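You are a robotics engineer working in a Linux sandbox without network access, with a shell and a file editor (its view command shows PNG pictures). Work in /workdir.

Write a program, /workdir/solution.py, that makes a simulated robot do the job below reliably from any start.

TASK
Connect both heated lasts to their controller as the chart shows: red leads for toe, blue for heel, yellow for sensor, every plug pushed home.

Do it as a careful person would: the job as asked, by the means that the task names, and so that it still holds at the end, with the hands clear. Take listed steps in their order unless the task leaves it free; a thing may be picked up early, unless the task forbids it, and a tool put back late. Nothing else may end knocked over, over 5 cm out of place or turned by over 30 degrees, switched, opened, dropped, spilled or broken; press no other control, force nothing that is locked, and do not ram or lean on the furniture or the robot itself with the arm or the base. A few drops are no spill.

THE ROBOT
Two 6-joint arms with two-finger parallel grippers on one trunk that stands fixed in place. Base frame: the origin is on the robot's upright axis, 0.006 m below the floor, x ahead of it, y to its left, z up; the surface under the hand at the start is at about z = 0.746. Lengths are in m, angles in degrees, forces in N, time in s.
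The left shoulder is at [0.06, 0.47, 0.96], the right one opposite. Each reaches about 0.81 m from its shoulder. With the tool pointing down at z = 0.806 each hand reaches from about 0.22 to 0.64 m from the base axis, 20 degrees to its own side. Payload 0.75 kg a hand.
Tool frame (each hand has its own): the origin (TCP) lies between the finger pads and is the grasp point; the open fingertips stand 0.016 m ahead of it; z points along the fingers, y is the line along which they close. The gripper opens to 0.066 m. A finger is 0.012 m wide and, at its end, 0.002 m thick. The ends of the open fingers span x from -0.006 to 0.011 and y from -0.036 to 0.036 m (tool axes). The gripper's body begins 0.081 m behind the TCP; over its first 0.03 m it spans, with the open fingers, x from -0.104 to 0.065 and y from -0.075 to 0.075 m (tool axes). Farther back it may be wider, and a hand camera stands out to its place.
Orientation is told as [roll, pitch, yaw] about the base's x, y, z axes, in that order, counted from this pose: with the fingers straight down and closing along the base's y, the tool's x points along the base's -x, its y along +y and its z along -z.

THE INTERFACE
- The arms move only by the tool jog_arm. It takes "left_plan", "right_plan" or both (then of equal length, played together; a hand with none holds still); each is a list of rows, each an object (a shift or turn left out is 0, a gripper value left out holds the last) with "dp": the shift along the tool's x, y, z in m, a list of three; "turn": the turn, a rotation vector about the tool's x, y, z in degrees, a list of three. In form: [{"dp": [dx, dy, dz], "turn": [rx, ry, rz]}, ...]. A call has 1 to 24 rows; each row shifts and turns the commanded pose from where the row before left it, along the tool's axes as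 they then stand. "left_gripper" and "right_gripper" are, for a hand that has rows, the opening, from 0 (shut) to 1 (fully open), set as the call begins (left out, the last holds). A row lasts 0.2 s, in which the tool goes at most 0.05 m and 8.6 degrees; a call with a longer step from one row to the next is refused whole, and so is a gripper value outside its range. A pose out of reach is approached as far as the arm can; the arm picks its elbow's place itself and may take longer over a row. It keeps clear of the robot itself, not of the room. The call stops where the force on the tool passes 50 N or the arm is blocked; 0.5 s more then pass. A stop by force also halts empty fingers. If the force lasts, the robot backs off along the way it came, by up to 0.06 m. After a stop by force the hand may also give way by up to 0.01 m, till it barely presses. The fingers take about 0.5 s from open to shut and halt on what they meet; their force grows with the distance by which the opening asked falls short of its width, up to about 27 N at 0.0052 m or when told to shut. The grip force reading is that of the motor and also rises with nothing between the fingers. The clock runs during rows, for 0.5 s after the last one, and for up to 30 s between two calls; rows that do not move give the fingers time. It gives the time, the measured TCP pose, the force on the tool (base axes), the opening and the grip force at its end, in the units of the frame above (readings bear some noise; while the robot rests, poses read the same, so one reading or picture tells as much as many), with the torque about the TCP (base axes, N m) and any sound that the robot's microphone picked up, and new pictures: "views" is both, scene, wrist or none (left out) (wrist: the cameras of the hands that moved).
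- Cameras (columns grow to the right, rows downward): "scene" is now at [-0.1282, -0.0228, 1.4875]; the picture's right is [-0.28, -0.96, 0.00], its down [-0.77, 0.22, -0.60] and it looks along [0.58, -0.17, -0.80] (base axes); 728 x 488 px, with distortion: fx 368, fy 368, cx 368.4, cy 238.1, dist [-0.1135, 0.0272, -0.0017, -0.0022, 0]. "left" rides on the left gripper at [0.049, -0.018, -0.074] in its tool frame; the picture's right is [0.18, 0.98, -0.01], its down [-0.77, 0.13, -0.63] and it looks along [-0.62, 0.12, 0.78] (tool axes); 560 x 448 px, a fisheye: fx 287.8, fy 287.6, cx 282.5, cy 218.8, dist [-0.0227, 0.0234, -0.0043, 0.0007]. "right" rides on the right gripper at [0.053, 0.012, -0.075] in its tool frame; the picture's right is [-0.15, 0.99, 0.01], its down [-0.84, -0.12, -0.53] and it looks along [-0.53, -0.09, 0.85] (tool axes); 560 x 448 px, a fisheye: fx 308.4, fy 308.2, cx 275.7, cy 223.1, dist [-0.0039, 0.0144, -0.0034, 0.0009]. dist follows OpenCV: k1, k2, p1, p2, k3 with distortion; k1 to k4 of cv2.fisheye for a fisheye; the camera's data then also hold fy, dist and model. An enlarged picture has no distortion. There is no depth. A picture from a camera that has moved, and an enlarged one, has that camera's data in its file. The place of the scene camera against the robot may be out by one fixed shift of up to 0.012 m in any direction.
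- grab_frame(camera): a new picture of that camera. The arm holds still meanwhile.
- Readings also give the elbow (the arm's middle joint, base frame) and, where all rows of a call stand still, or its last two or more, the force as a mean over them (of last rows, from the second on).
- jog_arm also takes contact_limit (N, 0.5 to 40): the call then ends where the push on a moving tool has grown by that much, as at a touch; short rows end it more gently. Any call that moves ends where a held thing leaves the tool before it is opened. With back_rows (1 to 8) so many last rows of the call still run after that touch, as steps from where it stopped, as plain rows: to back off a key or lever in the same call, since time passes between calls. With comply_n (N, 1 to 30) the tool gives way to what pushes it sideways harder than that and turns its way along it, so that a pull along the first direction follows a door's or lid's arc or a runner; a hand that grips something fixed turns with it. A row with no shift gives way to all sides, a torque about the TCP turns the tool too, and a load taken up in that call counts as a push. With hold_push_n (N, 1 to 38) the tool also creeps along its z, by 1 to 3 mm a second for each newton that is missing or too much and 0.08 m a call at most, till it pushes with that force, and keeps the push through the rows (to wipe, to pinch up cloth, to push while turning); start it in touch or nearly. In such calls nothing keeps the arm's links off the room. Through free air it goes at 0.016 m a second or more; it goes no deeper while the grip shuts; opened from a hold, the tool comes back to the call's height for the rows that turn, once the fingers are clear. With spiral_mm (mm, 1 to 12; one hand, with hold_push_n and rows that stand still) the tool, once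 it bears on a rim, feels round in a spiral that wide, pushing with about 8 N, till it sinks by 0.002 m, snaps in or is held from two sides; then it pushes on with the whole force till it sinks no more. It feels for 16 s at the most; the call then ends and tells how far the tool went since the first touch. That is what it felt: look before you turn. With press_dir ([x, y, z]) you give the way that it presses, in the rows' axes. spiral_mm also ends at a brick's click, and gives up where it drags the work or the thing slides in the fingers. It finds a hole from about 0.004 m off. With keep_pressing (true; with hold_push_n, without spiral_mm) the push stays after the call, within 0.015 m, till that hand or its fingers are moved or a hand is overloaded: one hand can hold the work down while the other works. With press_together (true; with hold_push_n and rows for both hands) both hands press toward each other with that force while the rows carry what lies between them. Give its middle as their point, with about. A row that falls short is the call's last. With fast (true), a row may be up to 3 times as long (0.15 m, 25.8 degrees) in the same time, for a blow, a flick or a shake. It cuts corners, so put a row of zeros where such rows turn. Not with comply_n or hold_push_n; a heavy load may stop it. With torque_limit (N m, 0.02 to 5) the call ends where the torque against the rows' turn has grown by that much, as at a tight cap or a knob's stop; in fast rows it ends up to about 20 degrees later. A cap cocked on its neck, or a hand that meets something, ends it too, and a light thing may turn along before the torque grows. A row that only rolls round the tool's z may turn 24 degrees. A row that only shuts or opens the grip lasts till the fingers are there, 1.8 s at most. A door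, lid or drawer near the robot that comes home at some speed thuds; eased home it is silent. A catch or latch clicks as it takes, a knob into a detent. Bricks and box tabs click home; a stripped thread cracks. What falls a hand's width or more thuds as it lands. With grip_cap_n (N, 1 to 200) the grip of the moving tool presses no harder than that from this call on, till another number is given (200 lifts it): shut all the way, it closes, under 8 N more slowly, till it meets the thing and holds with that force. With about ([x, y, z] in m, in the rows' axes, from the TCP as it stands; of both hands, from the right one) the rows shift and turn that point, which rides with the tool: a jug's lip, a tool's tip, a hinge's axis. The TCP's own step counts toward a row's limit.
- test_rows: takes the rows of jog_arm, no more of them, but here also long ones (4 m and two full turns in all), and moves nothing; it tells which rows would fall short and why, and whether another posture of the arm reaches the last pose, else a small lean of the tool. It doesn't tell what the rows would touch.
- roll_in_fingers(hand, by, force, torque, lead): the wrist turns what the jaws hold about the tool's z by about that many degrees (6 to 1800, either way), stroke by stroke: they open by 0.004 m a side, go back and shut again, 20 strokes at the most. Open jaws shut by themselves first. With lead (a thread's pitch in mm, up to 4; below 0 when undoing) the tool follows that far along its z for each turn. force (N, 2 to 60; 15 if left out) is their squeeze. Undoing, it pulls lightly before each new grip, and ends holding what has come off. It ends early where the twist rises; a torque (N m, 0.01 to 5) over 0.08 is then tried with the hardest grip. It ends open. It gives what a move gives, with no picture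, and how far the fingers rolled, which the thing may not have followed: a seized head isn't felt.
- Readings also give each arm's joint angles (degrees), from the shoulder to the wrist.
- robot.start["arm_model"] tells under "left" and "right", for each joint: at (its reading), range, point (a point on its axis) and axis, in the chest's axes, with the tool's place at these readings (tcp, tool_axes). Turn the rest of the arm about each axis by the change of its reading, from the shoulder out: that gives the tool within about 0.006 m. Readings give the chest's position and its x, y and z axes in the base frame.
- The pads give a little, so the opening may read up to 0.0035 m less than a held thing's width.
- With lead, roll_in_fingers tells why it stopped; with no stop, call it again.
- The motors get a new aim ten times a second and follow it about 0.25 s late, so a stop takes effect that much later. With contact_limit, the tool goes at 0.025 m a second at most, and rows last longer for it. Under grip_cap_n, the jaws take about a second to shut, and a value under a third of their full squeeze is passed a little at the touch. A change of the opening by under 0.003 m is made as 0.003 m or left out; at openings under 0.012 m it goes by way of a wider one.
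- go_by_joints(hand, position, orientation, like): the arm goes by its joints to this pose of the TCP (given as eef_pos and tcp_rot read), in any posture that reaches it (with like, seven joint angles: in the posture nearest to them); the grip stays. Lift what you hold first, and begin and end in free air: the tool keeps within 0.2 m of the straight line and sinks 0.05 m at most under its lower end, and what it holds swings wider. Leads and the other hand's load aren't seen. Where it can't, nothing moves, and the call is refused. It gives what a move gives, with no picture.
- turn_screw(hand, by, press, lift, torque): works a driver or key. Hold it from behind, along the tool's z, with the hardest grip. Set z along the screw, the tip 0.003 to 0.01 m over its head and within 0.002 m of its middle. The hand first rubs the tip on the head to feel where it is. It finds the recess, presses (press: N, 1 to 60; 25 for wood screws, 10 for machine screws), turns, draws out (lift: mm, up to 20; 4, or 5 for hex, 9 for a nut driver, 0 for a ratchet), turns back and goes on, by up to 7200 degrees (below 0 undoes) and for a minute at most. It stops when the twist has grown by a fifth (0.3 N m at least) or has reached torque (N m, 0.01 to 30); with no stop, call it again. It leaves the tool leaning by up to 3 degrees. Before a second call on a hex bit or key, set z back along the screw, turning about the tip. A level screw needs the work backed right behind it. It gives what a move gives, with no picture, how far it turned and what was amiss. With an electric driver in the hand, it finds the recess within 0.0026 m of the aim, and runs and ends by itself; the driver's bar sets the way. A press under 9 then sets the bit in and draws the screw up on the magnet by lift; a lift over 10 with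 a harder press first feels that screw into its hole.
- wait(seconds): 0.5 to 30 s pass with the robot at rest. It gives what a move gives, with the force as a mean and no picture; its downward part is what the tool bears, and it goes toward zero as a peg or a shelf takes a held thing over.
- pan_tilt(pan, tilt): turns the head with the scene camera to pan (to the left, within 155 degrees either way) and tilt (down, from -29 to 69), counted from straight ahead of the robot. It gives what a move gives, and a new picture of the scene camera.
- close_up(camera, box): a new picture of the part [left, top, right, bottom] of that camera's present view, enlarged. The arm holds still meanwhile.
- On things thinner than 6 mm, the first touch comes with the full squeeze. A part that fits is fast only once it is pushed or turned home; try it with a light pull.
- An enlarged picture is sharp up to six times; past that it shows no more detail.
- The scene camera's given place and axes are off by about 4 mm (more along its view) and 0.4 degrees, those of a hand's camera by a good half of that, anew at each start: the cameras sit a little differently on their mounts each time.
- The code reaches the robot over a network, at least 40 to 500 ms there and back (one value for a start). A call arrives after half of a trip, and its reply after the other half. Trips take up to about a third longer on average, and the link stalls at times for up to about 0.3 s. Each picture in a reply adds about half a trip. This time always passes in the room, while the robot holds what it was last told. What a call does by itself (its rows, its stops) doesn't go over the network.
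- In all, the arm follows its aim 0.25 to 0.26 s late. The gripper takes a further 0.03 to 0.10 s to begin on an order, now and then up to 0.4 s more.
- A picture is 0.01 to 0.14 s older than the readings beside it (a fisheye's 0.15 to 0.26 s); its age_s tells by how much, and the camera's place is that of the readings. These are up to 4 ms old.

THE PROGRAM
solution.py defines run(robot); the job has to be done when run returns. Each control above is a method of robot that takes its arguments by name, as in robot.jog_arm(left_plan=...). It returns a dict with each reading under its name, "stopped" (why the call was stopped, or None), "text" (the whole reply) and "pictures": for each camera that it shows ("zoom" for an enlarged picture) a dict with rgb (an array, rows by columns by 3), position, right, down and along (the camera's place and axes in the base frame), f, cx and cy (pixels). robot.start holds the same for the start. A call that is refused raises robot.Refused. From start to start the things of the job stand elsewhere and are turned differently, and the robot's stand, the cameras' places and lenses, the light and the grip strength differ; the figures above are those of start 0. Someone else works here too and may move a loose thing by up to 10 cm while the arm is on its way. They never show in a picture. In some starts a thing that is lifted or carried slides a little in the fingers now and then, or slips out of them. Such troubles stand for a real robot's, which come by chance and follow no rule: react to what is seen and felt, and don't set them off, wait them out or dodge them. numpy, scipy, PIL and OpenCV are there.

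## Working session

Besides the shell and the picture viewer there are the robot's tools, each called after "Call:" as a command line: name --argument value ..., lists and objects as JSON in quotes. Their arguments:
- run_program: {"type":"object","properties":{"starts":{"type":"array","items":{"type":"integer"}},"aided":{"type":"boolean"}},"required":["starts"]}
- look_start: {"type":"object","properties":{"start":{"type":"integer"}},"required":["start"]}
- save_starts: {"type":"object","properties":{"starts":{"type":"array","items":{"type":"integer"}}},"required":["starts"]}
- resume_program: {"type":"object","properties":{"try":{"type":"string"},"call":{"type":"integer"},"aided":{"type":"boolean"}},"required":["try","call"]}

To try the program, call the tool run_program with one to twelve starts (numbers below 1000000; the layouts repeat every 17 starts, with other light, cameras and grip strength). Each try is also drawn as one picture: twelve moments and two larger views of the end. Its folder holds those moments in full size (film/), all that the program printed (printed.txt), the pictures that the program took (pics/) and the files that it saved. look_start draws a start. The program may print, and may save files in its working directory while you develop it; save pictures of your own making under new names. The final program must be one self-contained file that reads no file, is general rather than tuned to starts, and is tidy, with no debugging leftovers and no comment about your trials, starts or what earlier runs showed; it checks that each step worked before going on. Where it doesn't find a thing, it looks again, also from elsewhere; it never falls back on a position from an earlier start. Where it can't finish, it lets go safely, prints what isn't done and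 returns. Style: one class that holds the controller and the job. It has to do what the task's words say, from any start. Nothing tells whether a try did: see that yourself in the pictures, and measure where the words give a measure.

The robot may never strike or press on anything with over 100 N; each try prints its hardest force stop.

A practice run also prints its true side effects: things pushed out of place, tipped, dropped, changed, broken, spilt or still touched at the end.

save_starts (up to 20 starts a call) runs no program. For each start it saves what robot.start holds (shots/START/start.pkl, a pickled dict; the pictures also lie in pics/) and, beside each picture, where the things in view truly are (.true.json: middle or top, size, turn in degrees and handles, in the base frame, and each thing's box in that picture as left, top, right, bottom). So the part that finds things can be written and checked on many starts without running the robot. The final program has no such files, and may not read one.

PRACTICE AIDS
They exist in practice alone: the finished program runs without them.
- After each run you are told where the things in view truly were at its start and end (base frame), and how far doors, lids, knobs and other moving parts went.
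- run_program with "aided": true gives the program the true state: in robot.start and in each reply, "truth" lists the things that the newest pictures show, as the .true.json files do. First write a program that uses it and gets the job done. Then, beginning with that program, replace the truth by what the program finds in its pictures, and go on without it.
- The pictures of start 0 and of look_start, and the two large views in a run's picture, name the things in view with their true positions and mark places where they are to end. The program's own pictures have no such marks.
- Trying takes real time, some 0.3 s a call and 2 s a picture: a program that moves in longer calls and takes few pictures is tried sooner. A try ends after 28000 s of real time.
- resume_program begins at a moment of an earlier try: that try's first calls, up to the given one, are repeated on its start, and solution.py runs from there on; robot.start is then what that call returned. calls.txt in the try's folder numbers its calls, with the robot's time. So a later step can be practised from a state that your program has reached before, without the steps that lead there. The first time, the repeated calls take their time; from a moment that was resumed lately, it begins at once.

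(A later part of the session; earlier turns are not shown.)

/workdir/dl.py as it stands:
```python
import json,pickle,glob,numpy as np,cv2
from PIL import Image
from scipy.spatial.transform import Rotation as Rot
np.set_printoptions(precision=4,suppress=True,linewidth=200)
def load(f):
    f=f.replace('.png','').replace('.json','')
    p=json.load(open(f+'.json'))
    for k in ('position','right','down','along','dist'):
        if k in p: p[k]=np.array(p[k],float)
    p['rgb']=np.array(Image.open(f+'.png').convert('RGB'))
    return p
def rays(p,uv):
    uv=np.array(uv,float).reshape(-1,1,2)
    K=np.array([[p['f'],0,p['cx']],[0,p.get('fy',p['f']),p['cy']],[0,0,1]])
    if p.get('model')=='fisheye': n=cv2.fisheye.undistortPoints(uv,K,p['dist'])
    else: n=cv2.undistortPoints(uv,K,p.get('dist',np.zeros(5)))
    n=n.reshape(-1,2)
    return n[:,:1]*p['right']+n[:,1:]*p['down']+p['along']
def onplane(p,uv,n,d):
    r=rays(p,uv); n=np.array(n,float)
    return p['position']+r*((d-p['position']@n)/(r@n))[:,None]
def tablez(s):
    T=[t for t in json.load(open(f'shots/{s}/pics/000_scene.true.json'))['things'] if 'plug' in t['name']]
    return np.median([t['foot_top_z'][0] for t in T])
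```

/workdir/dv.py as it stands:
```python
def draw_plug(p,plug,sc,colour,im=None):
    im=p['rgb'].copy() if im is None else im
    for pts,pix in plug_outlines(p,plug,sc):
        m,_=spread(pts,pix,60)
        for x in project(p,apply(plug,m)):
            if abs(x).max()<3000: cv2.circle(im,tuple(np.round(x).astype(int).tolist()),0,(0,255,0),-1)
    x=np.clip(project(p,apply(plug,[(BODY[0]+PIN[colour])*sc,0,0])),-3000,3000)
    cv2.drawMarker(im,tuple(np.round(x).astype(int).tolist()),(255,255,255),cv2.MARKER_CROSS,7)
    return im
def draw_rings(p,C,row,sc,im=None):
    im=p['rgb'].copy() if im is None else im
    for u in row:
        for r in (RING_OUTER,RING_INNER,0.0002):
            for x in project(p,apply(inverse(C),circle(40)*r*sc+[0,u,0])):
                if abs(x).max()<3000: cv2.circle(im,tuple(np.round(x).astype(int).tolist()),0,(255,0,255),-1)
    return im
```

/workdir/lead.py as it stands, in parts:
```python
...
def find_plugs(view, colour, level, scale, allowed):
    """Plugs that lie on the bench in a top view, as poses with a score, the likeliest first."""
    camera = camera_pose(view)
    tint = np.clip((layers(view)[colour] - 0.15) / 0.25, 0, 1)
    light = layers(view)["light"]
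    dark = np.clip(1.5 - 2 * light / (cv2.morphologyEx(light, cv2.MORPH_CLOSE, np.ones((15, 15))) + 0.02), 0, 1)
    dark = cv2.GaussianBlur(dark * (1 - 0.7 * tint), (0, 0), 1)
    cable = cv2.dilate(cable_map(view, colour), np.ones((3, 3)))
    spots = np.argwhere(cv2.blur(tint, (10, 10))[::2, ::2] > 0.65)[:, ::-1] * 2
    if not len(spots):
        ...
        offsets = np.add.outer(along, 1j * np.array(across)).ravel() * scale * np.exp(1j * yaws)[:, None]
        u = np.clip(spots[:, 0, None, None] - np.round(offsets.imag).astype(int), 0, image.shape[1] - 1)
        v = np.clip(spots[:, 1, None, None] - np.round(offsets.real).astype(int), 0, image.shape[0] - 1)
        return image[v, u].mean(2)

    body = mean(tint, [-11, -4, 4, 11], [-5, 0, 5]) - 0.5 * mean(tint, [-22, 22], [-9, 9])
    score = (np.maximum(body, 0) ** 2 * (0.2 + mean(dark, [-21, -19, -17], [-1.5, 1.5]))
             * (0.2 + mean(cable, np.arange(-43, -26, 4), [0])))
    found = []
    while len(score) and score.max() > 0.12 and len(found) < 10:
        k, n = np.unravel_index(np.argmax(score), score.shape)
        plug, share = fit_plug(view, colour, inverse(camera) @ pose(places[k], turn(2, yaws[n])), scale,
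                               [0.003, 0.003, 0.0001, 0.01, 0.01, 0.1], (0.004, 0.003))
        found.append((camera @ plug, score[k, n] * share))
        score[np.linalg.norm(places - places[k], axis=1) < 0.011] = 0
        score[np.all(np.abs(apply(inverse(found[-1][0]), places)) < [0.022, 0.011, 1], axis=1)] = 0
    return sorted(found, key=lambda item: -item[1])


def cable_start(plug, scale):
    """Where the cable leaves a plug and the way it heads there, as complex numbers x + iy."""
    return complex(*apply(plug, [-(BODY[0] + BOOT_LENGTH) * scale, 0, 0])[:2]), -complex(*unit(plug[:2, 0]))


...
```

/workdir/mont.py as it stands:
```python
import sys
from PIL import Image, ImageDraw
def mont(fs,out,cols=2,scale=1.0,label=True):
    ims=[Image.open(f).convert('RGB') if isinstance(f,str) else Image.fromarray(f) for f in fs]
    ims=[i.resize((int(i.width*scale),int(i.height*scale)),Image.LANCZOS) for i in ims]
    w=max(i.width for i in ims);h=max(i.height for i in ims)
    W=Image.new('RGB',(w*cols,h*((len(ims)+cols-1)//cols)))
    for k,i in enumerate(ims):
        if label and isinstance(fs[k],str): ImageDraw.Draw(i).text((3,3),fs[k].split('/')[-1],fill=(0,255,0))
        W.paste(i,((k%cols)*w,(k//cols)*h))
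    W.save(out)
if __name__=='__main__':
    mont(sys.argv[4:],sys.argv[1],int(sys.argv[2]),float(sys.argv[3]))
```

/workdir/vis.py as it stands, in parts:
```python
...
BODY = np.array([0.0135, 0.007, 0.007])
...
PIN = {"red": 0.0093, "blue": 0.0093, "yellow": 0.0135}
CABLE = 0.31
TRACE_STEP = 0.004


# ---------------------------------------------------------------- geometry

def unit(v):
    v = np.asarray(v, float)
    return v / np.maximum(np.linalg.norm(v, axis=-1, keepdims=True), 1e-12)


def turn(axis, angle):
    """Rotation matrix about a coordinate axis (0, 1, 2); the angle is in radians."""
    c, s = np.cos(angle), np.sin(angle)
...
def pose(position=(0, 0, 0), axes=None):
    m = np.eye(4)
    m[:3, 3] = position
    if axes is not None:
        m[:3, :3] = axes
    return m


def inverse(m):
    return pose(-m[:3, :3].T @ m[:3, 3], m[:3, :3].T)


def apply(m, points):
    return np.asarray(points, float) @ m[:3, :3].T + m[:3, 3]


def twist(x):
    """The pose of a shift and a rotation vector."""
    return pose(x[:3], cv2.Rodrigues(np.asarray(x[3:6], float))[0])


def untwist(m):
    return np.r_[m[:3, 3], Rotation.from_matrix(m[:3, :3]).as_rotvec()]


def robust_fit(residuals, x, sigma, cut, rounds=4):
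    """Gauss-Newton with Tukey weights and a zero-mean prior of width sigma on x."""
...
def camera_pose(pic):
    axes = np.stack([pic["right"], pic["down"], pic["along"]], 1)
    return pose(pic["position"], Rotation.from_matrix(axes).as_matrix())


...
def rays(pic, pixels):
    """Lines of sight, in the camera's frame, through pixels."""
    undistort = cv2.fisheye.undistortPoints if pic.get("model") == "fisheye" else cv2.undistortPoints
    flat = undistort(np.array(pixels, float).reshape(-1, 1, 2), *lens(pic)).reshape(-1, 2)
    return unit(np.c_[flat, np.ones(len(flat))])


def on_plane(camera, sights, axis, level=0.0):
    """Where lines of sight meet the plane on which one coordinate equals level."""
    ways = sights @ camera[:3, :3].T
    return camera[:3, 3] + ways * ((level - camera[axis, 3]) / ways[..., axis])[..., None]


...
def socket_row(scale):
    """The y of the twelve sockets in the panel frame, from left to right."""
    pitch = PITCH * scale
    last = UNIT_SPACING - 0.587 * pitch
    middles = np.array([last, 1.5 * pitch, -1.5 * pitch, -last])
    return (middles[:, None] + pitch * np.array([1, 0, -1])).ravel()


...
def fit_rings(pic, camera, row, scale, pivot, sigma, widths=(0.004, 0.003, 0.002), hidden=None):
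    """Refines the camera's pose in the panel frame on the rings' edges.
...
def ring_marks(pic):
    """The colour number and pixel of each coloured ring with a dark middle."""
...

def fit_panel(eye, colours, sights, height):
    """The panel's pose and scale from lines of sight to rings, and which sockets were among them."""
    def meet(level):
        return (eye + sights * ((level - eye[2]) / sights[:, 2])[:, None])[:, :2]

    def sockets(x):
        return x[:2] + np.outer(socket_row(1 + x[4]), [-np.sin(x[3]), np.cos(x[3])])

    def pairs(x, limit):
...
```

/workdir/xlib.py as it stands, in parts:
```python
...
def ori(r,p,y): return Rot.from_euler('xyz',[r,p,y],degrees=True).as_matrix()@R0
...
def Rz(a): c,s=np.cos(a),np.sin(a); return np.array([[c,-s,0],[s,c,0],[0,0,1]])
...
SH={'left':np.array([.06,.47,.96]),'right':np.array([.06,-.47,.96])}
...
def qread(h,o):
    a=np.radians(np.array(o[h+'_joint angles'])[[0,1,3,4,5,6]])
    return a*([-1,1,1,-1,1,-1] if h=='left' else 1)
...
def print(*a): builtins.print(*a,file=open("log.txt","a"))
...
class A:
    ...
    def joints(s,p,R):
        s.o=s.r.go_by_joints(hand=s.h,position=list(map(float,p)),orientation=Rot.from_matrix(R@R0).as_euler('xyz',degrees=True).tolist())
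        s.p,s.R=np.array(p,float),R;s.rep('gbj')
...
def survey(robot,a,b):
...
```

```bash
cd /workdir && sed -i 's/^CABLE = 0.31/CABLE = 0.305/' vis.py && sed -i 's/found.append((camera @ plug, score\[k, n\] \* share))/found.append((camera @ plug, score[k, n], share))/' lead.py && sed -i 's/        print(s,col,.*/        print(s,col[0],np.array([f[1] for f in F]),np.array([f[2] for f in F]))/' an9.py && python an9.py 1 2 3 4 5 6 7 8 9 10 11 12 | sed 's/0\././g'
```

```text
1 r [1.26 1.24 1.13 1.06] [.39 .34 .47 .5 ]
1 b [1.24 1.13 1.11 .89] [.44 .53 .13 .36]
1 y [1.28 1.18 1.18 1.15] [.48 .53 .38 .25]
2 r [1.24 1.22 1.19 1.13] [.68 .55 .66 .64]
2 b [1.27 1.24 1.23 .94] [.49 .55 .43 .7 ]
2 y [1.3  1.25 1.11] [.34 .52 .62]
3 r [1.14 1.14 1.07 1.03] [.65 .4  .47 .23]
3 b [1.27 1.21 1.09 .19] [.58 .22 .29 .  ]
3 y [1.3  1.25 1.23 1.08 .37 .21 .2  .19 .18 .17] [.55 .24 .27 .65 .   .   .   .   .   .16]
4 r [1.12 1.09 1.06 .87 .18 .16 .16] [.34 .26 .22 .27 .   .   .  ]
4 b [1.17 1.15 1.1  1.08] [.35 .31 .36 .39]
4 y [1.24 1.04 1.04 .91] [.21 .3  .39 .28]
5 r [1.21 1.17 1.12 1.07 .14] [.32 .35 .34 .13 .  ]
5 b [1.17 1.16 1.06 1.  ] [.47 .42 .51 .28]
5 y [1.15 1.08 1.06 .99] [.27 .27 .3  .18]
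6 r [1.22 1.08 .77 .71] [.73 .63 .31 .65]
6 b [1.2  1.18 1.13 1.12] [.52 .48 .45 .58]
6 y [1.3  1.2  1.02 .93] [.43 .38 .32 .59]
7 r [1.26 1.22 1.2 ] [.59 .52 .4 ]
7 b [1.28 1.23 1.22 1.15] [.74 .27 .44 .46]
7 y [1.31 1.31 1.27 1.25 .12] [.47 .62 .57 .67 .  ]
8 r [1.28 1.28 1.27 1.25] [.61 .45 .61 .65]
8 b [1.25 1.2  1.19 1.06] [.51 .35 .27 .5 ]
8 y [1.32 1.31 1.29 1.27] [.14 .35 .37 .61]
9 r [1.11 1.09 1.05 .91] [.29 .51 .54 .64]
9 b [1.14 1.14 1.03 1.  ] [.42 .32 .38 .51]
9 y [1.2  1.16 1.11 .87 .27] [.27 .39 .53 .51 .17]
10 r [1.27 1.25 1.15 1.08] [.68 .27 .21 .62]
10 b [1.22 1.19 1.19 .87] [.41 .39 .27 .39]
10 y [1.27 1.26 .94 .77 .23 .16] [.35 .47 .34 .69 .   .  ]
11 r [1.31 1.28 1.22 1.17] [.47 .78 .73 .71]
11 b [1.17 1.12 1.1  1.06] [.3  .62 .47 .4 ]
11 y [1.07 1.02 .81 .74] [.38 .42 .3  .55]
12 r [1.25 1.22 1.08 1.06] [.66 .37 .62 .65]
12 b [1.27 1.15 1.13 1.04] [.62 .44 .38 .49]
12 y [1.35 1.29 1.26 1.24 .18 .12] [.54 .27 .34 .26 .   .  ]
.9295637607574463
```

```bash
cd /workdir && python - <<'EOF'
s=open('lead.py').read()
a=s.index("    found = []\n    while len(score)");b=s.index("def cable_start")
s=s[:a]+'''    found = []
    while len(score) and score.max() > 0.45:
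        k, n = np.unravel_index(np.argmax(score), score.shape)
        weight = np.maximum(score - 0.88 * score[k, n], 0) * (np.cos(yaws - yaws[n]) > 0.9)
        weight[np.linalg.norm(places - places[k], axis=1) > 0.008] = 0
        yaw = np.angle(weight.sum(0) @ np.exp(1j * yaws))
        found.append(pose(np.average(places, 0, weight.sum(1)), turn(2, yaw)))
        score[np.all(np.abs(apply(inverse(found[-1]), places)) < [0.022, 0.011, 1], axis=1)] = 0
    return found


'''+s[b:]
s=s.replace("as poses with a score, the likeliest first","as poses, the likeliest first")
open('lead.py','w').write(s)
s=open('vis.py').read()
s=s.replace('''def fit_panel(eye''','''def match_rings(pic, camera, row, pivot):
    """Moves the camera's pose in the panel frame so that the rings in its picture fall on their sockets."""
    marks = ring_marks(pic)
    if not marks:
        return None
    sights = rays(pic, [pixel for _, pixel in marks])
    sockets = np.outer(row, [0, 1, 0])
    gaps = np.linalg.norm(on_plane(camera, sights, 0)[:, None] - sockets, axis=2)
    gaps[np.array([k for k, _ in marks])[:, None] != np.arange(12) % 3] = np.inf
    near = (gaps.min(1) < 0.06) & (sights @ camera[0, :3] > 0.4)
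    if near.sum() < 2:
        return None
    sights, sockets = sights[near], sockets[gaps.argmin(1)[near]]

    def moved(x):
        return pose(pivot) @ twist(x) @ pose(-np.asarray(pivot)) @ camera

    x = np.zeros(6)
    for cut in (0.1, 0.03, 0.01, 0.004):
        x = robust_fit(lambda x: (on_plane(moved(x), sights, 0) - sockets)[:, 1:].ravel(),
                       x, np.array([1, 3, 3, 10, 2, 4]) * max(cut, 0.01), cut, 2)
    return moved(x)


def fit_panel(eye''')
open('vis.py','w').write(s)
import pickle
st=pickle.load(open('shots/0/start.pkl','rb'))
for h in ('left','right'): print([ (j['range']) for j in st['arm_model'][h]['joints']] if 'joints' in st['arm_model'][h] else st['arm_model'][h])
EOF
cat > an10.py <<'EOF'
import pickle,glob
from vis import *
from dl import load
from kin import *
np.set_printoptions(precision=1,suppress=True,linewidth=200)
OUT={}
for r in (25,9,12):
    d=f'runs/006_start{r}'
    cs=[];ss=[]
    for f in ('004','005'):
        p=load(f'{d}/pics/{f}_zoom');C=camera_pose(p)
        for k,uv in ring_marks(p): cs.append(k);ss.append(C[:3,:3]@rays(p,uv)[0])
    P,sc,w=fit_panel(C[:3,3],np.array(cs),np.array(ss),0.782);row=socket_row(sc);D=[]
    for f in sorted(glob.glob(d+'/pics/*left.png'))[1:]:
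        p=load(f);C0=inverse(P)@camera_pose(p);pv=[0,C0[1,3],0]
        C=match_rings(p,C0,row,pv)
        if C is None: continue
        C,sh=fit_rings(p,C,row,sc,pv,[.01,.01,.01,.05,.08,.05])
        e=untwist(pose(-np.array(pv))@C@inverse(C0)@pose(pv))
        D.append((f,e,sh))
        if len(D)<13 and r==25 or len(D)<5:print(f[-12:-9],C0[:3,3]*1e3,e[:3]*1e3,np.degrees(e[3:]),(sh*10).astype(int))
    print(len(D))
EOF
python an10.py
```

```text
{'at': [53.47, 24.7, 0.01, 62.59, 0.13, 94.0, 53.22], 'range': [[-175.0, 175.0], [-104.0, 70.0], [0.0, 0.0], [2.0, 178.0], [-175.0, 175.0], [-105.0, 126.0], [-175.0, 175.0]], 'point': [[0.06, 0.47, -0.0481], [0.06, 0.47, 0.0], [0.06, 0.47, 0.0], [0.1668, 0.3258, 0.2477], [0.2857, 0.1652, 0.2571], [0.3452, 0.085, 0.2618], [0.3436, 0.0867, 0.1571]], 'axis': [[0.0, 0.0, -1.0], [0.8036, 0.5952, 0.0], [0.0, 0.0, 0.0], [0.8036, 0.5952, 0.0], [-0.5946, 0.8027, -0.0471], [0.8036, 0.5951, -0.0023], [0.0154, -0.0169, 0.9997]], 'slides': [False, False, False, False, False, False, False], 'tcp': [0.3422, 0.0883, 0.0621], 'tool_axes': [[-0.9999, 0.0036, 0.0146], [0.0038, 0.9999, 0.0168], [-0.0146, 0.0169, -0.9998]]}
{'at': [28.66, 12.4, 0.0, 81.01, 0.02, 87.98, 28.42], 'range': [[-175.0, 175.0], [-104.0, 70.0], [0.0, 0.0], [2.0, 178.0], [-175.0, 175.0], [-105.0, 126.0], [-175.0, 175.0]], 'point': [[0.06, -0.47, -0.048], [0.06, -0.47, 0.0], [0.06, -0.47, 0.0], [0.1676, -0.4112, 0.2802], [0.3427, -0.3155, 0.2683], [0.4303, -0.2676, 0.2624], [0.4281, -0.2688, 0.1577]], 'axis': [[0.0, 0.0, 1.0], [-0.4796, 0.8775, 0.0], [0.0, 0.0, 0.0], [-0.4796, 0.8775, 0.0], [0.8759, 0.4788, -0.0594], [-0.4796, 0.8775, 0.0004], [-0.0215, -0.0113, -0.9997]], 'slides': [False, False, False, False, False, False, False], 'tcp': [0.4261, -0.2698, 0.0627], 'tool_axes':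 [[-0.9998, -0.0033, 0.0207], [-0.0035, 0.9999, -0.0112], [-0.0207, -0.0113, -0.9997]]}
007 [-170.2   72.5   73.6] [-5.4 -0.7 -3.4] [-3.5  2.6  0. ] [0 0 2 8 8 8 6 6 5 1 0 0]
008 [-162.1   78.2   73.1] [-5.2 -0.7 -3.4] [-3.6  2.3  0. ] [0 0 2 9 8 6 8 7 4 1 0 0]
010 [-169.3   73.1   72.5] [-5.3 -0.6 -3.7] [-3.5  2.2  0. ] [1 0 2 8 8 8 6 7 5 2 1 0]
011 [-179.8   66.    72.4] [-5.6 -0.5 -4.2] [-3.4  2.5  0.1] [0 1 2 8 8 7 0 7 6 1 0 0]
012 [-173.    70.5   72.6] [-5.5 -0.6 -3.8] [-3.5  2.9  0.1] [0 0 3 8 9 8 4 7 5 2 1 0]
013 [-174.8   73.2   59.3] [-5.1  0.6 -4.3] [-3.5  2.6  0.2] [1 3 3 9 8 8 0 7 4 2 0 0]
015 [-174.8   73.8   60.2] [-5.   0.2 -3.8] [-3.5  2.6  0.2] [1 4 3 9 7 8 0 7 5 0 0 0]
016 [-171.9   70.6   75.4] [-5.5 -0.8 -3.6] [-3.4  2.8  0. ] [0 0 1 8 8 8 5 7 4 2 1 0]
017 [-172.4   71.7   72.2] [-5.8 -0.6 -3.8] [-3.5  2.9  0.1] [1 0 3 9 9 8 4 6 5 2 0 0]
018 [-178.9   80.5   63.2] [-5.4  0.1 -4.1] [-3.4  2.5  0.2] [2 3 1 9 8 7 0 7 4 2 0 0]
020 [-175.    74.3   69.3] [-5.5 -0.3 -4. ] [-3.5  2.4  0.1] [2 2 2 8 8 9 3 7 5 2 0 0]
021 [-168.4   66.3   76.8] [-5.5 -0.8 -3.5] [-3.5  2.9 -0.2] [0 0 0 8 8 7 5 7 5 1 1 0]
35
007 [-171.3   57.4   70.1] [ -6.9 -11.3   6.2] [ 1.8  0.3 -2.1] [0 0 0 8 8 7 3 7 6 2 0 0]
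008 [-161.8   66.    68.5] [ -6.5 -11.6   5.8] [ 1.8 -0.  -2.2] [0 0 0 7 8 5 6 6 4 1 0 0]
010 [-169.    60.1   68.1] [ -6.8 -11.5   6.1] [ 1.7 -0.3 -2.2] [0 0 0 7 8 7 5 7 5 2 0 0]
011 [-180.9   51.1   67.8] [ -6.7 -11.8   7. ] [ 1.6  0.4 -2.2] [0 0 0 7 8 7 0 7 4 2 2 0]
25
007 [-174.3   66.5   64. ] [ -2.  -26.8   6.3] [ 4.8 -2.8 -5.6] [0 0 0 0 6 8 5 4 5 2 0 0]
008 [-164.6   77.7   62.8] [ -1.5 -26.1   5.2] [ 4.8 -3.  -5.8] [1 2 1 4 8 7 0 8 4 1 0 0]
010 [-172.1   70.3   62.6] [ -1.6 -26.7   5.9] [ 4.7 -2.8 -5.7] [0 0 0 2 8 8 3 4 6 1 0 0]
011 [-182.5   58.2   62.8] [ -0.9 -28.    7.1] [ 4.6 -1.5 -5.7] [0 0 1 0 8 8 6 0 6 2 1 0]
25
```

```bash
cd /workdir && cat > arm.py <<'EOF'


# ---------------------------------------------------------------- arms

def forward(shoulder, q):
    """The tool's pose and the arm's Jacobian at six joint angles."""
    waist = turn(2, q[0])
    elbow = shoulder + waist @ turn(1, q[1]) @ UPPER_ARM
    forearm = waist @ turn(1, q[1] + q[2] - np.pi / 2)
    wrist = elbow + forearm[:, 0] * FOREARM
    bent = forearm @ turn(0, q[3]) @ turn(1, q[4])
    tcp = wrist + bent[:, 0] * HAND
    axes = np.array([waist[:, 2], waist[:, 1], waist[:, 1], forearm[:, 0], bent[:, 1], bent[:, 0]])
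    levers = tcp - np.array([shoulder, shoulder, elbow, wrist, wrist, wrist])
    return pose(tcp, bent @ turn(0, q[5]) @ turn(1, np.pi / 2)), np.c_[np.cross(axes, levers), axes].T


def backward(shoulder, tool):
    """The joint angles for a pose of the tool, elbow up."""
    wrist = tool[:3, 3] - HAND * tool[:3, 2] - shoulder
    upper, crook = np.linalg.norm(UPPER_ARM), np.arctan2(UPPER_ARM[0], UPPER_ARM[2])
    span = np.clip(np.linalg.norm(wrist), 0.05, upper + FOREARM - 1e-4)
    waist = np.arctan2(wrist[1], wrist[0])
    lean = (np.arctan2(np.hypot(*wrist[:2]), wrist[2]) - crook
            - np.arccos((upper ** 2 + span ** 2 - FOREARM ** 2) / (2 * upper * span)))
    elbow = np.pi + crook - np.arccos((upper ** 2 + FOREARM ** 2 - span ** 2) / (2 * upper * FOREARM))
    m = (turn(2, waist) @ turn(1, lean + elbow - np.pi / 2)).T @ tool[:3, :3] @ turn(1, -np.pi / 2)
    return np.array([waist, lean, elbow, np.arctan2(m[1, 0], -m[2, 0]), np.arccos(np.clip(m[0, 0], -1, 1)),
                     np.arctan2(m[0, 1], m[0, 2])])


def spare_reach(shoulder, wrists):
    """How much farther the wrist could go from these places."""
    out, up = np.linalg.norm((wrists - shoulder)[..., :2], axis=-1), (wrists - shoulder)[..., 2]
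    lowest_elbow = turn(1, MOST_LEAN) @ UPPER_ARM
    leaning = (out > lowest_elbow[0]) & (up * lowest_elbow[0] < out * lowest_elbow[2])
    spare = np.where(leaning, FOREARM - np.hypot(out - lowest_elbow[0], up - lowest_elbow[2]), 1)
    return np.minimum(np.minimum(spare, 0.602 - np.hypot(out, up)), out - 0.12)


def hand_points(opening):
    """Points on the surface of the hand, in the tool's frame."""
    def block(xs, ys, zs):
        return np.stack(np.meshgrid(xs, ys, zs), -1).reshape(-1, 3)

    parts = [block([-0.034, 0, 0.034], np.linspace(-0.075, 0.075, 7), [-0.086, -0.108]),
             block([0.045, 0.066], [-0.028, 0, 0.028], [-0.067, -0.085]),
             block([-0.06, -0.085, -0.112], [-0.022, 0.022], [-0.103, -0.14]),
             block([-0.035, 0.035], [-0.035, 0.035], [-0.14, -0.2])]
    for t in np.linspace(0, 1, 6):
        wide, out = 0.005 + 0.023 * t, opening / 2 + 0.002 + 0.021 * t
        parts.append(block([-wide, wide], [-out, out], [FINGERTIP - 0.066 * t]))
    return np.concatenate(parts)


def grip_pose(lean, roll, above, opening, scale):
    """The tool's pose in a lying plug's frame.

    The fingers lean toward the pin, the hand is rolled about the plug, and the lowest corner
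    of the open fingertips is that far above the plug's underside.
    """
    axes = turn(0, roll) @ turn(1, -lean) @ FINGERS_DOWN
    drop = np.abs(axes[2, :2]) @ [0.006, opening / 2 + 0.002]
    return pose([0.002, 0, above + drop - BODY[2] * scale] - axes[:, 2] * FINGERTIP, axes)


def box_clearance(points, boxes):
    """The least distance of points from boxes given by two corners; below zero inside one."""
    beyond = np.maximum(boxes[:, 0] - points[..., None, :], points[..., None, :] - boxes[:, 1])
    return (np.linalg.norm(np.maximum(beyond, 0), axis=-1) + np.minimum(beyond.max(-1), 0)).min((-1, -2))


def ease(t):
    t = np.clip(t, 0, 1)
    return t * t * (3 - 2 * t)
EOF
python - <<'EOF'
s=open('/workdir/vis.py').read()
s=s.replace('''TRACE_STEP = 0.004
''','''TRACE_STEP = 0.004

# The arms.
HANDS = ("left", "right")
UPPER_ARM = np.array([0.05955, 0, 0.3])
FOREARM, HAND, FINGERTIP, FULL_OPENING = 0.3, 0.1998, 0.016, 0.066
MOST_LEAN = np.radians(69.5)
FINGERS_DOWN = np.diag([-1.0, 1, -1])
STIFFNESS = np.array([75, 220, 200, 60, 37, 10.4])
SAG = np.radians([0, 2.3, 1.4, 3.5, 4, 0])
STICTION = np.radians([0.25, 0.76, 0.45, 0, 0, 0])
''')
open('/workdir/vis.py','w').write(s)
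EOF
cat > exp2.py <<'EOF'
def run(robot):
    a=A(robot,'left');b=A(robot,'right')
    P,sc=survey(robot,a,b);row=socket_row(sc);rng=np.random.default_rng(1);D=[]
    boxes=np.array([[[0,-.43,-.1],[.2,.43,.15]],[[-1,-1,-.1],[1,1,-.02]],[[.14,-.25,0],[.3,.25,.5]]])
    plat=np.array([[[-1,-1,0],[.19,1,.84]]])
    for arm in (a,b):
        n=0
        while n<20:
            T=P@pose(rng.uniform([-.2,-.4,.03],[-.06,.4,.12]),ori(rng.uniform(-30,30),rng.uniform(-50,-10),0)@Rz(rng.uniform(-1.3,1.3)))
            pts=apply(T,hand_points(.066));q=backward(SH[arm.h],T)
            if box_clearance(apply(inverse(P),pts),boxes)<.04 or box_clearance(pts,plat)<.02 or spare_reach(SH[arm.h],apply(T,[0,0,-HAND]))<.01 or abs(q[5])>2.8 or q[4]<.25: continue
            if T[1,3]*np.sign(SH[arm.h][1])<-0.15: continue
            try: arm.joints(T[:3,3],T[:3,:3])
            except robot.Refused as e: print(e);continue
            n+=1;arm.o=robot.wait(seconds=0.5)
            p=robot.grab_frame(camera=arm.h)['pictures'][arm.h]
            C0=inverse(P)@camera_pose(p);pv=[0,C0[1,3],0]
            C=match_rings(p,C0,row,pv)
            if C is None: continue
            C,sh=fit_rings(p,C,row,sc,pv,[.01,.01,.01,.05,.08,.05])
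            D.append((arm.h,arm.T(),qread(arm.h,arm.o),camera_pose(p),P@C,sh,P,sc));pickle.dump(D,open('cal.pkl','wb'))
        arm.joints([0.3,.5*np.sign(SH[arm.h][1]),1.06],ori(0,0,0))
EOF
cat vis.py arm.py dv.py xlib.py exp2.py > solution.py
```

```text
(no output)
```

Call:
run_program --starts '[12,25,9]' --aided true

```text
start 12: the program ran to its end; ended at 146 s after 127 calls; force stops 0; side effects: none; picture: runs/014_start12/film.png
truly, at the start (base frame, m): red lead middle [0.303, 0.147, 0.73]; red plug middle [0.389, 0.288, 0.738], turned -136.0 degrees; red plug middle [0.29, -0.017, 0.738], turned 74.0 degrees; blue lead middle [0.456, 0.166, 0.734]; blue plug middle [0.481, 0.337, 0.738], turned -63.0 degrees; blue plug middle [0.389, 0.005, 0.738], turned -133.0 degrees; yellow lead middle [0.554, 0.22, 0.734]; yellow plug middle [0.603, 0.385, 0.738], turned -94.0 degrees; yellow plug middle [0.543, 0.047, 0.738], turned 131.0 degrees; red lead middle [0.362, -0.207, 0.734]; red plug middle [0.403, -0.049, 0.739], turned -94.0 degrees; red plug middle [0.314, -0.374, 0.738], turned 112.0 degrees; blue lead middle [0.379, -0.342, 0.734]; blue plug middle [0.435, -0.176, 0.738], turned -91.0 degrees; blue plug middle [0.346, -0.514, 0.738], turned -121.0 degrees; yellow lead middle [0.464, -0.2, 0.734]
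truly, at the end (base frame, m): red lead middle [0.303, 0.147, 0.73]; red plug middle [0.389, 0.288, 0.738], turned -136.0 degrees; red plug middle [0.29, -0.017, 0.738], turned 74.0 degrees; blue lead middle [0.456, 0.166, 0.734]; blue plug middle [0.481, 0.337, 0.738], turned -63.0 degrees; blue plug middle [0.389, 0.005, 0.738], turned -133.0 degrees; yellow lead middle [0.554, 0.22, 0.734]; yellow plug middle [0.603, 0.385, 0.738], turned -94.0 degrees; yellow plug middle [0.543, 0.047, 0.738], turned 131.0 degrees; red lead middle [0.362, -0.207, 0.734]; red plug middle [0.403, -0.049, 0.739], turned -94.0 degrees; red plug middle [0.314, -0.374, 0.738], turned 112.0 degrees; blue lead middle [0.379, -0.342, 0.734]; blue plug middle [0.435, -0.176, 0.738], turned -91.0 degrees; blue plug middle [0.346, -0.514, 0.738], turned -121.0 degrees; yellow lead middle [0.464, -0.2, 0.734]

start 25: the program ran to its end; ended at 129 s after 127 calls; force stops 0; side effects: none; picture: runs/014_start25/film.png
truly, at the start (base frame, m): red lead middle [0.289, 0.281, 0.736]; red plug middle [0.292, 0.452, 0.74], turned -110.0 degrees; red plug middle [0.291, 0.111, 0.74], turned -79.0 degrees; blue lead middle [0.348, 0.193, 0.738]; blue plug middle [0.357, 0.354, 0.74], turned -127.0 degrees; blue plug middle [0.433, 0.048, 0.74], turned 94.0 degrees; yellow lead middle [0.349, 0.268, 0.736]; yellow plug middle [0.398, 0.438, 0.74], turned -37.0 degrees; yellow plug middle [0.33, 0.093, 0.74], turned -105.0 degrees; red lead middle [0.308, -0.179, 0.736]; red plug middle [0.255, -0.034, 0.74], turned -11.0 degrees; red plug middle [0.253, -0.326, 0.74], turned -169.0 degrees; blue lead middle [0.438, -0.223, 0.736]; blue plug middle [0.427, -0.05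, 0.74], turned -70.0 degrees; blue plug middle [0.46, -0.398, 0.74], turned -165.0 degrees; yellow lead middle [0.38, -0.281, 0.736]
truly, at the end (base frame, m): red lead middle [0.289, 0.281, 0.736]; red plug middle [0.292, 0.452, 0.74], turned -110.0 degrees; red plug middle [0.291, 0.111, 0.74], turned -79.0 degrees; blue lead middle [0.348, 0.193, 0.738]; blue plug middle [0.357, 0.354, 0.74], turned -127.0 degrees; blue plug middle [0.433, 0.048, 0.74], turned 94.0 degrees; yellow lead middle [0.349, 0.268, 0.736]; yellow plug middle [0.398, 0.438, 0.74], turned -37.0 degrees; yellow plug middle [0.33, 0.093, 0.74], turned -105.0 degrees; red lead middle [0.308, -0.179, 0.736]; red plug middle [0.255, -0.034, 0.74], turned -11.0 degrees; red plug middle [0.253, -0.326, 0.74], turned -169.0 degrees; blue lead middle [0.438, -0.223, 0.736]; blue plug middle [0.427, -0.05, 0.74], turned -70.0 degrees; blue plug middle [0.46, -0.398, 0.74], turned -165.0 degrees; yellow lead middle [0.38, -0.281, 0.736]

start 9: the program ran to its end; ended at 136 s after 127 calls; force stops 0; side effects: none; picture: runs/014_start9/film.png
truly, at the start (base frame, m): red lead middle [0.361, 0.228, 0.753]; red plug middle [0.399, 0.391, 0.756], turned 164.0 degrees; red plug middle [0.342, 0.061, 0.756], turned -15.0 degrees; blue lead middle [0.517, 0.16, 0.751]; blue plug middle [0.514, 0.332, 0.754], turned -58.0 degrees; blue plug middle [0.517, -0.014, 0.754], turned -112.0 degrees; yellow lead middle [0.355, 0.179, 0.752]; yellow plug middle [0.346, 0.354, 0.755], turned -73.0 degrees; yellow plug middle [0.343, 0.003, 0.754], turned -141.0 degrees; red lead middle [0.36, -0.261, 0.752]; red plug middle [0.382, -0.091, 0.755], turned -78.0 degrees;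 red plug middle [0.328, -0.431, 0.754], turned -32.0 degrees; blue lead middle [0.383, -0.212, 0.757]; blue plug middle [0.47, -0.103, 0.755], turned -159.0 degrees; blue plug middle [0.44, -0.339, 0.755], turned -44.0 degrees; yellow lead middle [0.365, -0.3, 0.753]
truly, at the end (base frame, m): red lead middle [0.361, 0.228, 0.753]; red plug middle [0.399, 0.391, 0.756], turned 164.0 degrees; red plug middle [0.342, 0.061, 0.756], turned -15.0 degrees; blue lead middle [0.517, 0.16, 0.751]; blue plug middle [0.514, 0.332, 0.754], turned -58.0 degrees; blue plug middle [0.517, -0.014, 0.754], turned -112.0 degrees; yellow lead middle [0.355, 0.179, 0.752]; yellow plug middle [0.346, 0.354, 0.755], turned -73.0 degrees; yellow plug middle [0.343, 0.003, 0.754], turned -141.0 degrees; red lead middle [0.36, -0.261, 0.752]; red plug middle [0.382, -0.091, 0.755], turned -78.0 degrees; red plug middle [0.328, -0.431, 0.754], turned -32.0 degrees; blue lead middle [0.383, -0.212, 0.757]; blue plug middle [0.47, -0.103, 0.755], turned -159.0 degrees; blue plug middle [0.44, -0.339, 0.755], turned -44.0 degrees; yellow lead middle [0.365, -0.3, 0.753]
```

```bash
cd /workdir
cat > an11.py <<'EOF'
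import pickle,glob
exec(open('vis.py').read());exec(open('arm.py').read())
from kin import SH
np.set_printoptions(precision=1,suppress=True,linewidth=200)
def feats(h,T,q,cam,pv,kind):
    _,J=forward(SH[h],q);lev=J[2].copy()
    J=J.copy();J[:3]+=np.cross(J[3:].T,pv-T[:3,3]).T
    def rigid(F): return np.block([[F[:3,:3],np.cross(F[:3,:3].T,pv-F[:3,3]).T],[np.zeros((3,3)),F[:3,:3]]])
    F=[rigid(pose([-.1,0,1.49]))*[.008,.008,.008,.007,.007,.007],J*np.radians([1.5,1.5,1.5,3,3,3]),rigid(cam)*[.002,.002,.002,.004,.004,.004]]
    if 'g' in kind: F.append(J*lev*np.radians([0,2,2,6,6,0]))
    if 's' in kind: F.append(J*(q-[0,.6,1.5,0,.8,0])*0.02)
    if 'c' in kind: F+= [J*np.sin(q)*0.015,J*np.cos(q)*0.015]
    if 'd' in kind: F+= [J*np.sin(2*q)*0.007,J*np.cos(2*q)*0.007]
    if 't' in kind: F.append(rigid(T)*[.003,.003,.003,.02,.02,.02])
    if 'b' in kind: F.append(J*np.tanh(lev/0.02)*np.radians([0,.5,.5,1,1,0]))
    return np.concatenate(F,1)
for kind in ('','g','s','c','t','b','gsct','gscdtb'):
  R=[]
  for r in (25,9,12):
    D=pickle.load(open(f'runs/014_start{r}/cal.pkl','rb'))
    for h in ('left','right'):
        A=[];Y=[]
        for hh,T,qr,C0,C,sh,P,sc in D:
            if hh!=h or (sh>.5).sum()<3: continue
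            q=backward(SH[h],T)
            if abs(q-qr).max()>.1: continue
            pv=apply(P,[0,np.average(socket_row(sc),weights=sh**2),0])
            Y.append(untwist(pose(-pv)@C@inverse(C0)@pose(pv)));A.append(feats(h,T,q,C0,pv,kind))
        A=np.array(A);Y=np.array(Y);sg=np.array([.0015,.001,.001,.005,.015,.007]);E=[]
        for i in range(len(A)):
            m=np.arange(len(A))!=i;a=(A[m]/sg[:,None]).reshape(-1,A.shape[2]);y=(Y[m]/sg).ravel()
            x=np.linalg.solve(a.T@a+np.eye(a.shape[1]),a.T@y);E.append(A[i]@x-Y[i])
        E=np.array(E)*[1e3,1e3,1e3,57.3,57.3,57.3];R.append(E)
        if kind in('',): print('  ',r,h,len(A),np.median(abs(E),0)*1.48,np.degrees(x[6:12]*np.radians([1.5,1.5,1.5,3,3,3])),x[:6],x[12:18])
  R=np.concatenate(R);print(kind,np.median(abs(R),0)*1.48,np.percentile(abs(R),95,axis=0))
EOF
python an11.py
```

```text
   25 left 12 [0.4 0.4 0.4 0.1 0.6 0.1] [ 0.8  0.1  0.1 -2.2 -3.7  0.1] [ 0.6  0.8  1.3  0.2  1.9 -0. ] [0.5 0.5 0.7 0.1 0.3 0.1]
   25 right 16 [0.4 0.5 0.1 0.1 0.5 0.1] [ 0.3  0.2  0.4 -1.6 -1.  -3.2] [1.6 0.9 1.5 0.  1.8 0.8] [ 0.9 -0.4 -1.3 -0.1  0.6  0.2]
   9 left 12 [0.6 0.9 0.8 0.2 1.6 0.2] [-1.2  0.7  0.   3.5  0.4 -1.2] [ 2.2  0.1  2.6 -0.2  3.6 -1.1] [-0.6  1.  -1.6 -0.3 -0.1 -0. ]
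   9 right 15 [0.6 0.5 0.6 0.2 0.8 0.2] [ 1.4  0.6 -0.4 -5.5  0.6 -3.1] [0.8 0.7 1.  0.1 2.3 0.7] [-1.1 -0.6  0.2  1.3 -0.2 -0.1]
   12 left 15 [0.6 0.3 0.6 0.1 1.  0.2] [-0.6  1.   0.2  5.5 -1.2  2.2] [-0.2 -2.7  1.7  0.6  1.5 -0.4] [ 0.9  0.9  0.3 -0.3  0.3  0.2]
   12 right 16 [0.5 0.3 0.5 0.1 0.5 0.1] [-0.3  0.1  0.6  2.7  0.9 -0.3] [ 2.3 -2.1  0.9  0.6  1.2  0.6] [-0.4  0.6 -0.3  0.4  0.7  0.6]
 [0.5 0.4 0.5 0.1 0.7 0.2] [1.  1.1 0.9 0.3 2.3 0.3]
g [0.5 0.4 0.5 0.2 0.8 0.2] [0.9 1.2 1.  0.4 2.  0.3]
s [0.6 0.4 0.4 0.2 0.7 0.2] [1.  1.3 1.  0.4 2.1 0.4]
c [0.5 0.3 0.5 0.2 0.7 0.2] [1.  1.6 1.  0.3 2.1 0.4]
t [0.5 0.5 0.4 0.1 0.7 0.2] [1.  1.3 0.9 0.3 2.3 0.3]
b [0.6 0.4 0.4 0.2 0.7 0.2] [1.1 1.2 1.  0.4 2.2 0.3]
gsct [0.6 0.3 0.6 0.2 0.7 0.2] [1.1 1.6 1.2 0.4 1.9 0.4]
gscdtb [0.6 0.4 0.6 0.2 0.7 0.2] [1.1 1.8 1.2 0.4 1.9 0.4]
```

```bash
cd /workdir && sed -i "s/rigid(pose(\[-.1,0,1.49\]))\*\[.008,.008,.008,.007,.007,.007\]/rigid(pose([.5,0,.78]))*[.01,.01,.01,.001,.001,.007]/; s/for kind in .*/for kind in ('','g','b','gb','gs'):/; s/if kind in('',): print.*/if kind in('g',): print('  ',r,h,len(A),np.median(E,0),np.degrees(x[6:12]*np.radians([1.5,1.5,1.5,3,3,3])),x[:6],x[12:18],x[19:23])/" an11.py && python an11.py
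```

```text
 [0.6 0.8 0.7 0.2 1.1 0.2] [1.3 1.9 1.5 0.4 3.  0.4]
   25 left 12 [ 0.   0.2  0.   0.  -0.8 -0. ] [ 0.6  0.8  0.2 -2.2 -3.9 -0.3] [-0.2  0.7  0.7 -0.3  0.7 -0. ] [ 0.7  0.8  0.7  0.2  0.1 -0. ] [ 0.4 -0.1 -0.4 -0.1]
   25 right 16 [-0.  -0.   0.   0.  -0.4 -0. ] [ 0.7  1.4  0.1 -1.4 -1.2 -3. ] [0.8 0.9 1.1 0.2 0.7 0.1] [ 0.5 -0.7 -0.7  0.   0.9  0.5] [ 0.7 -0.4 -0.1 -0.3]
   9 left 12 [-0.  -0.1 -0.4  0.  -1.6  0.1] [-1.9  1.8  0.5  3.2  0.1 -1.8] [ 0.8 -0.2  1.6 -0.6  1.3 -0.5] [-0.7  0.4  0.  -0.1 -0.6 -0.4] [ 0.8 -0.2 -0.9 -0.8]
   9 right 15 [ 0.   0.1 -0.1  0.  -1.  -0. ] [ 1.7  1.5 -0.5 -5.   0.4 -3.1] [-0.1  0.6  0.5  0.3  0.8  0.1] [-1.4 -0.8  0.7  1.6  0.1  0.1] [ 0.4  0.1  0.3 -0.3]
   12 left 15 [-0.  -0.   0.2 -0.  -0.5  0. ] [-1.   1.8  0.1  5.6 -1.3  2. ] [-0.5 -1.8  1.3  0.1  0.6  0.5] [ 1.   0.8  0.5 -0.3  0.2  0.1] [ 0.3 -0.2 -0.4 -0. ]
   12 right 16 [-0.1 -0.1  0.1 -0.  -0.4  0. ] [-0.4  0.4  0.2  3.1  0.7 -0.4] [ 1.3 -1.2  0.4  0.5  0.6  0.7] [-0.4  0.4  0.2  0.7  0.7  0.7] [ 0.3 -0.8  0.3 -0. ]
g [0.6 0.6 0.7 0.2 0.9 0.2] [1.1 1.9 1.5 0.5 2.6 0.3]
b [0.6 0.7 0.6 0.2 1.  0.2] [1.3 1.9 1.4 0.5 2.8 0.4]
gb [0.7 0.6 0.7 0.2 0.8 0.2] [1.2 2.  1.4 0.5 2.6 0.4]
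gs [0.6 0.5 0.7 0.3 0.8 0.2] [1.5 1.6 1.9 0.5 2.2 0.4]
```

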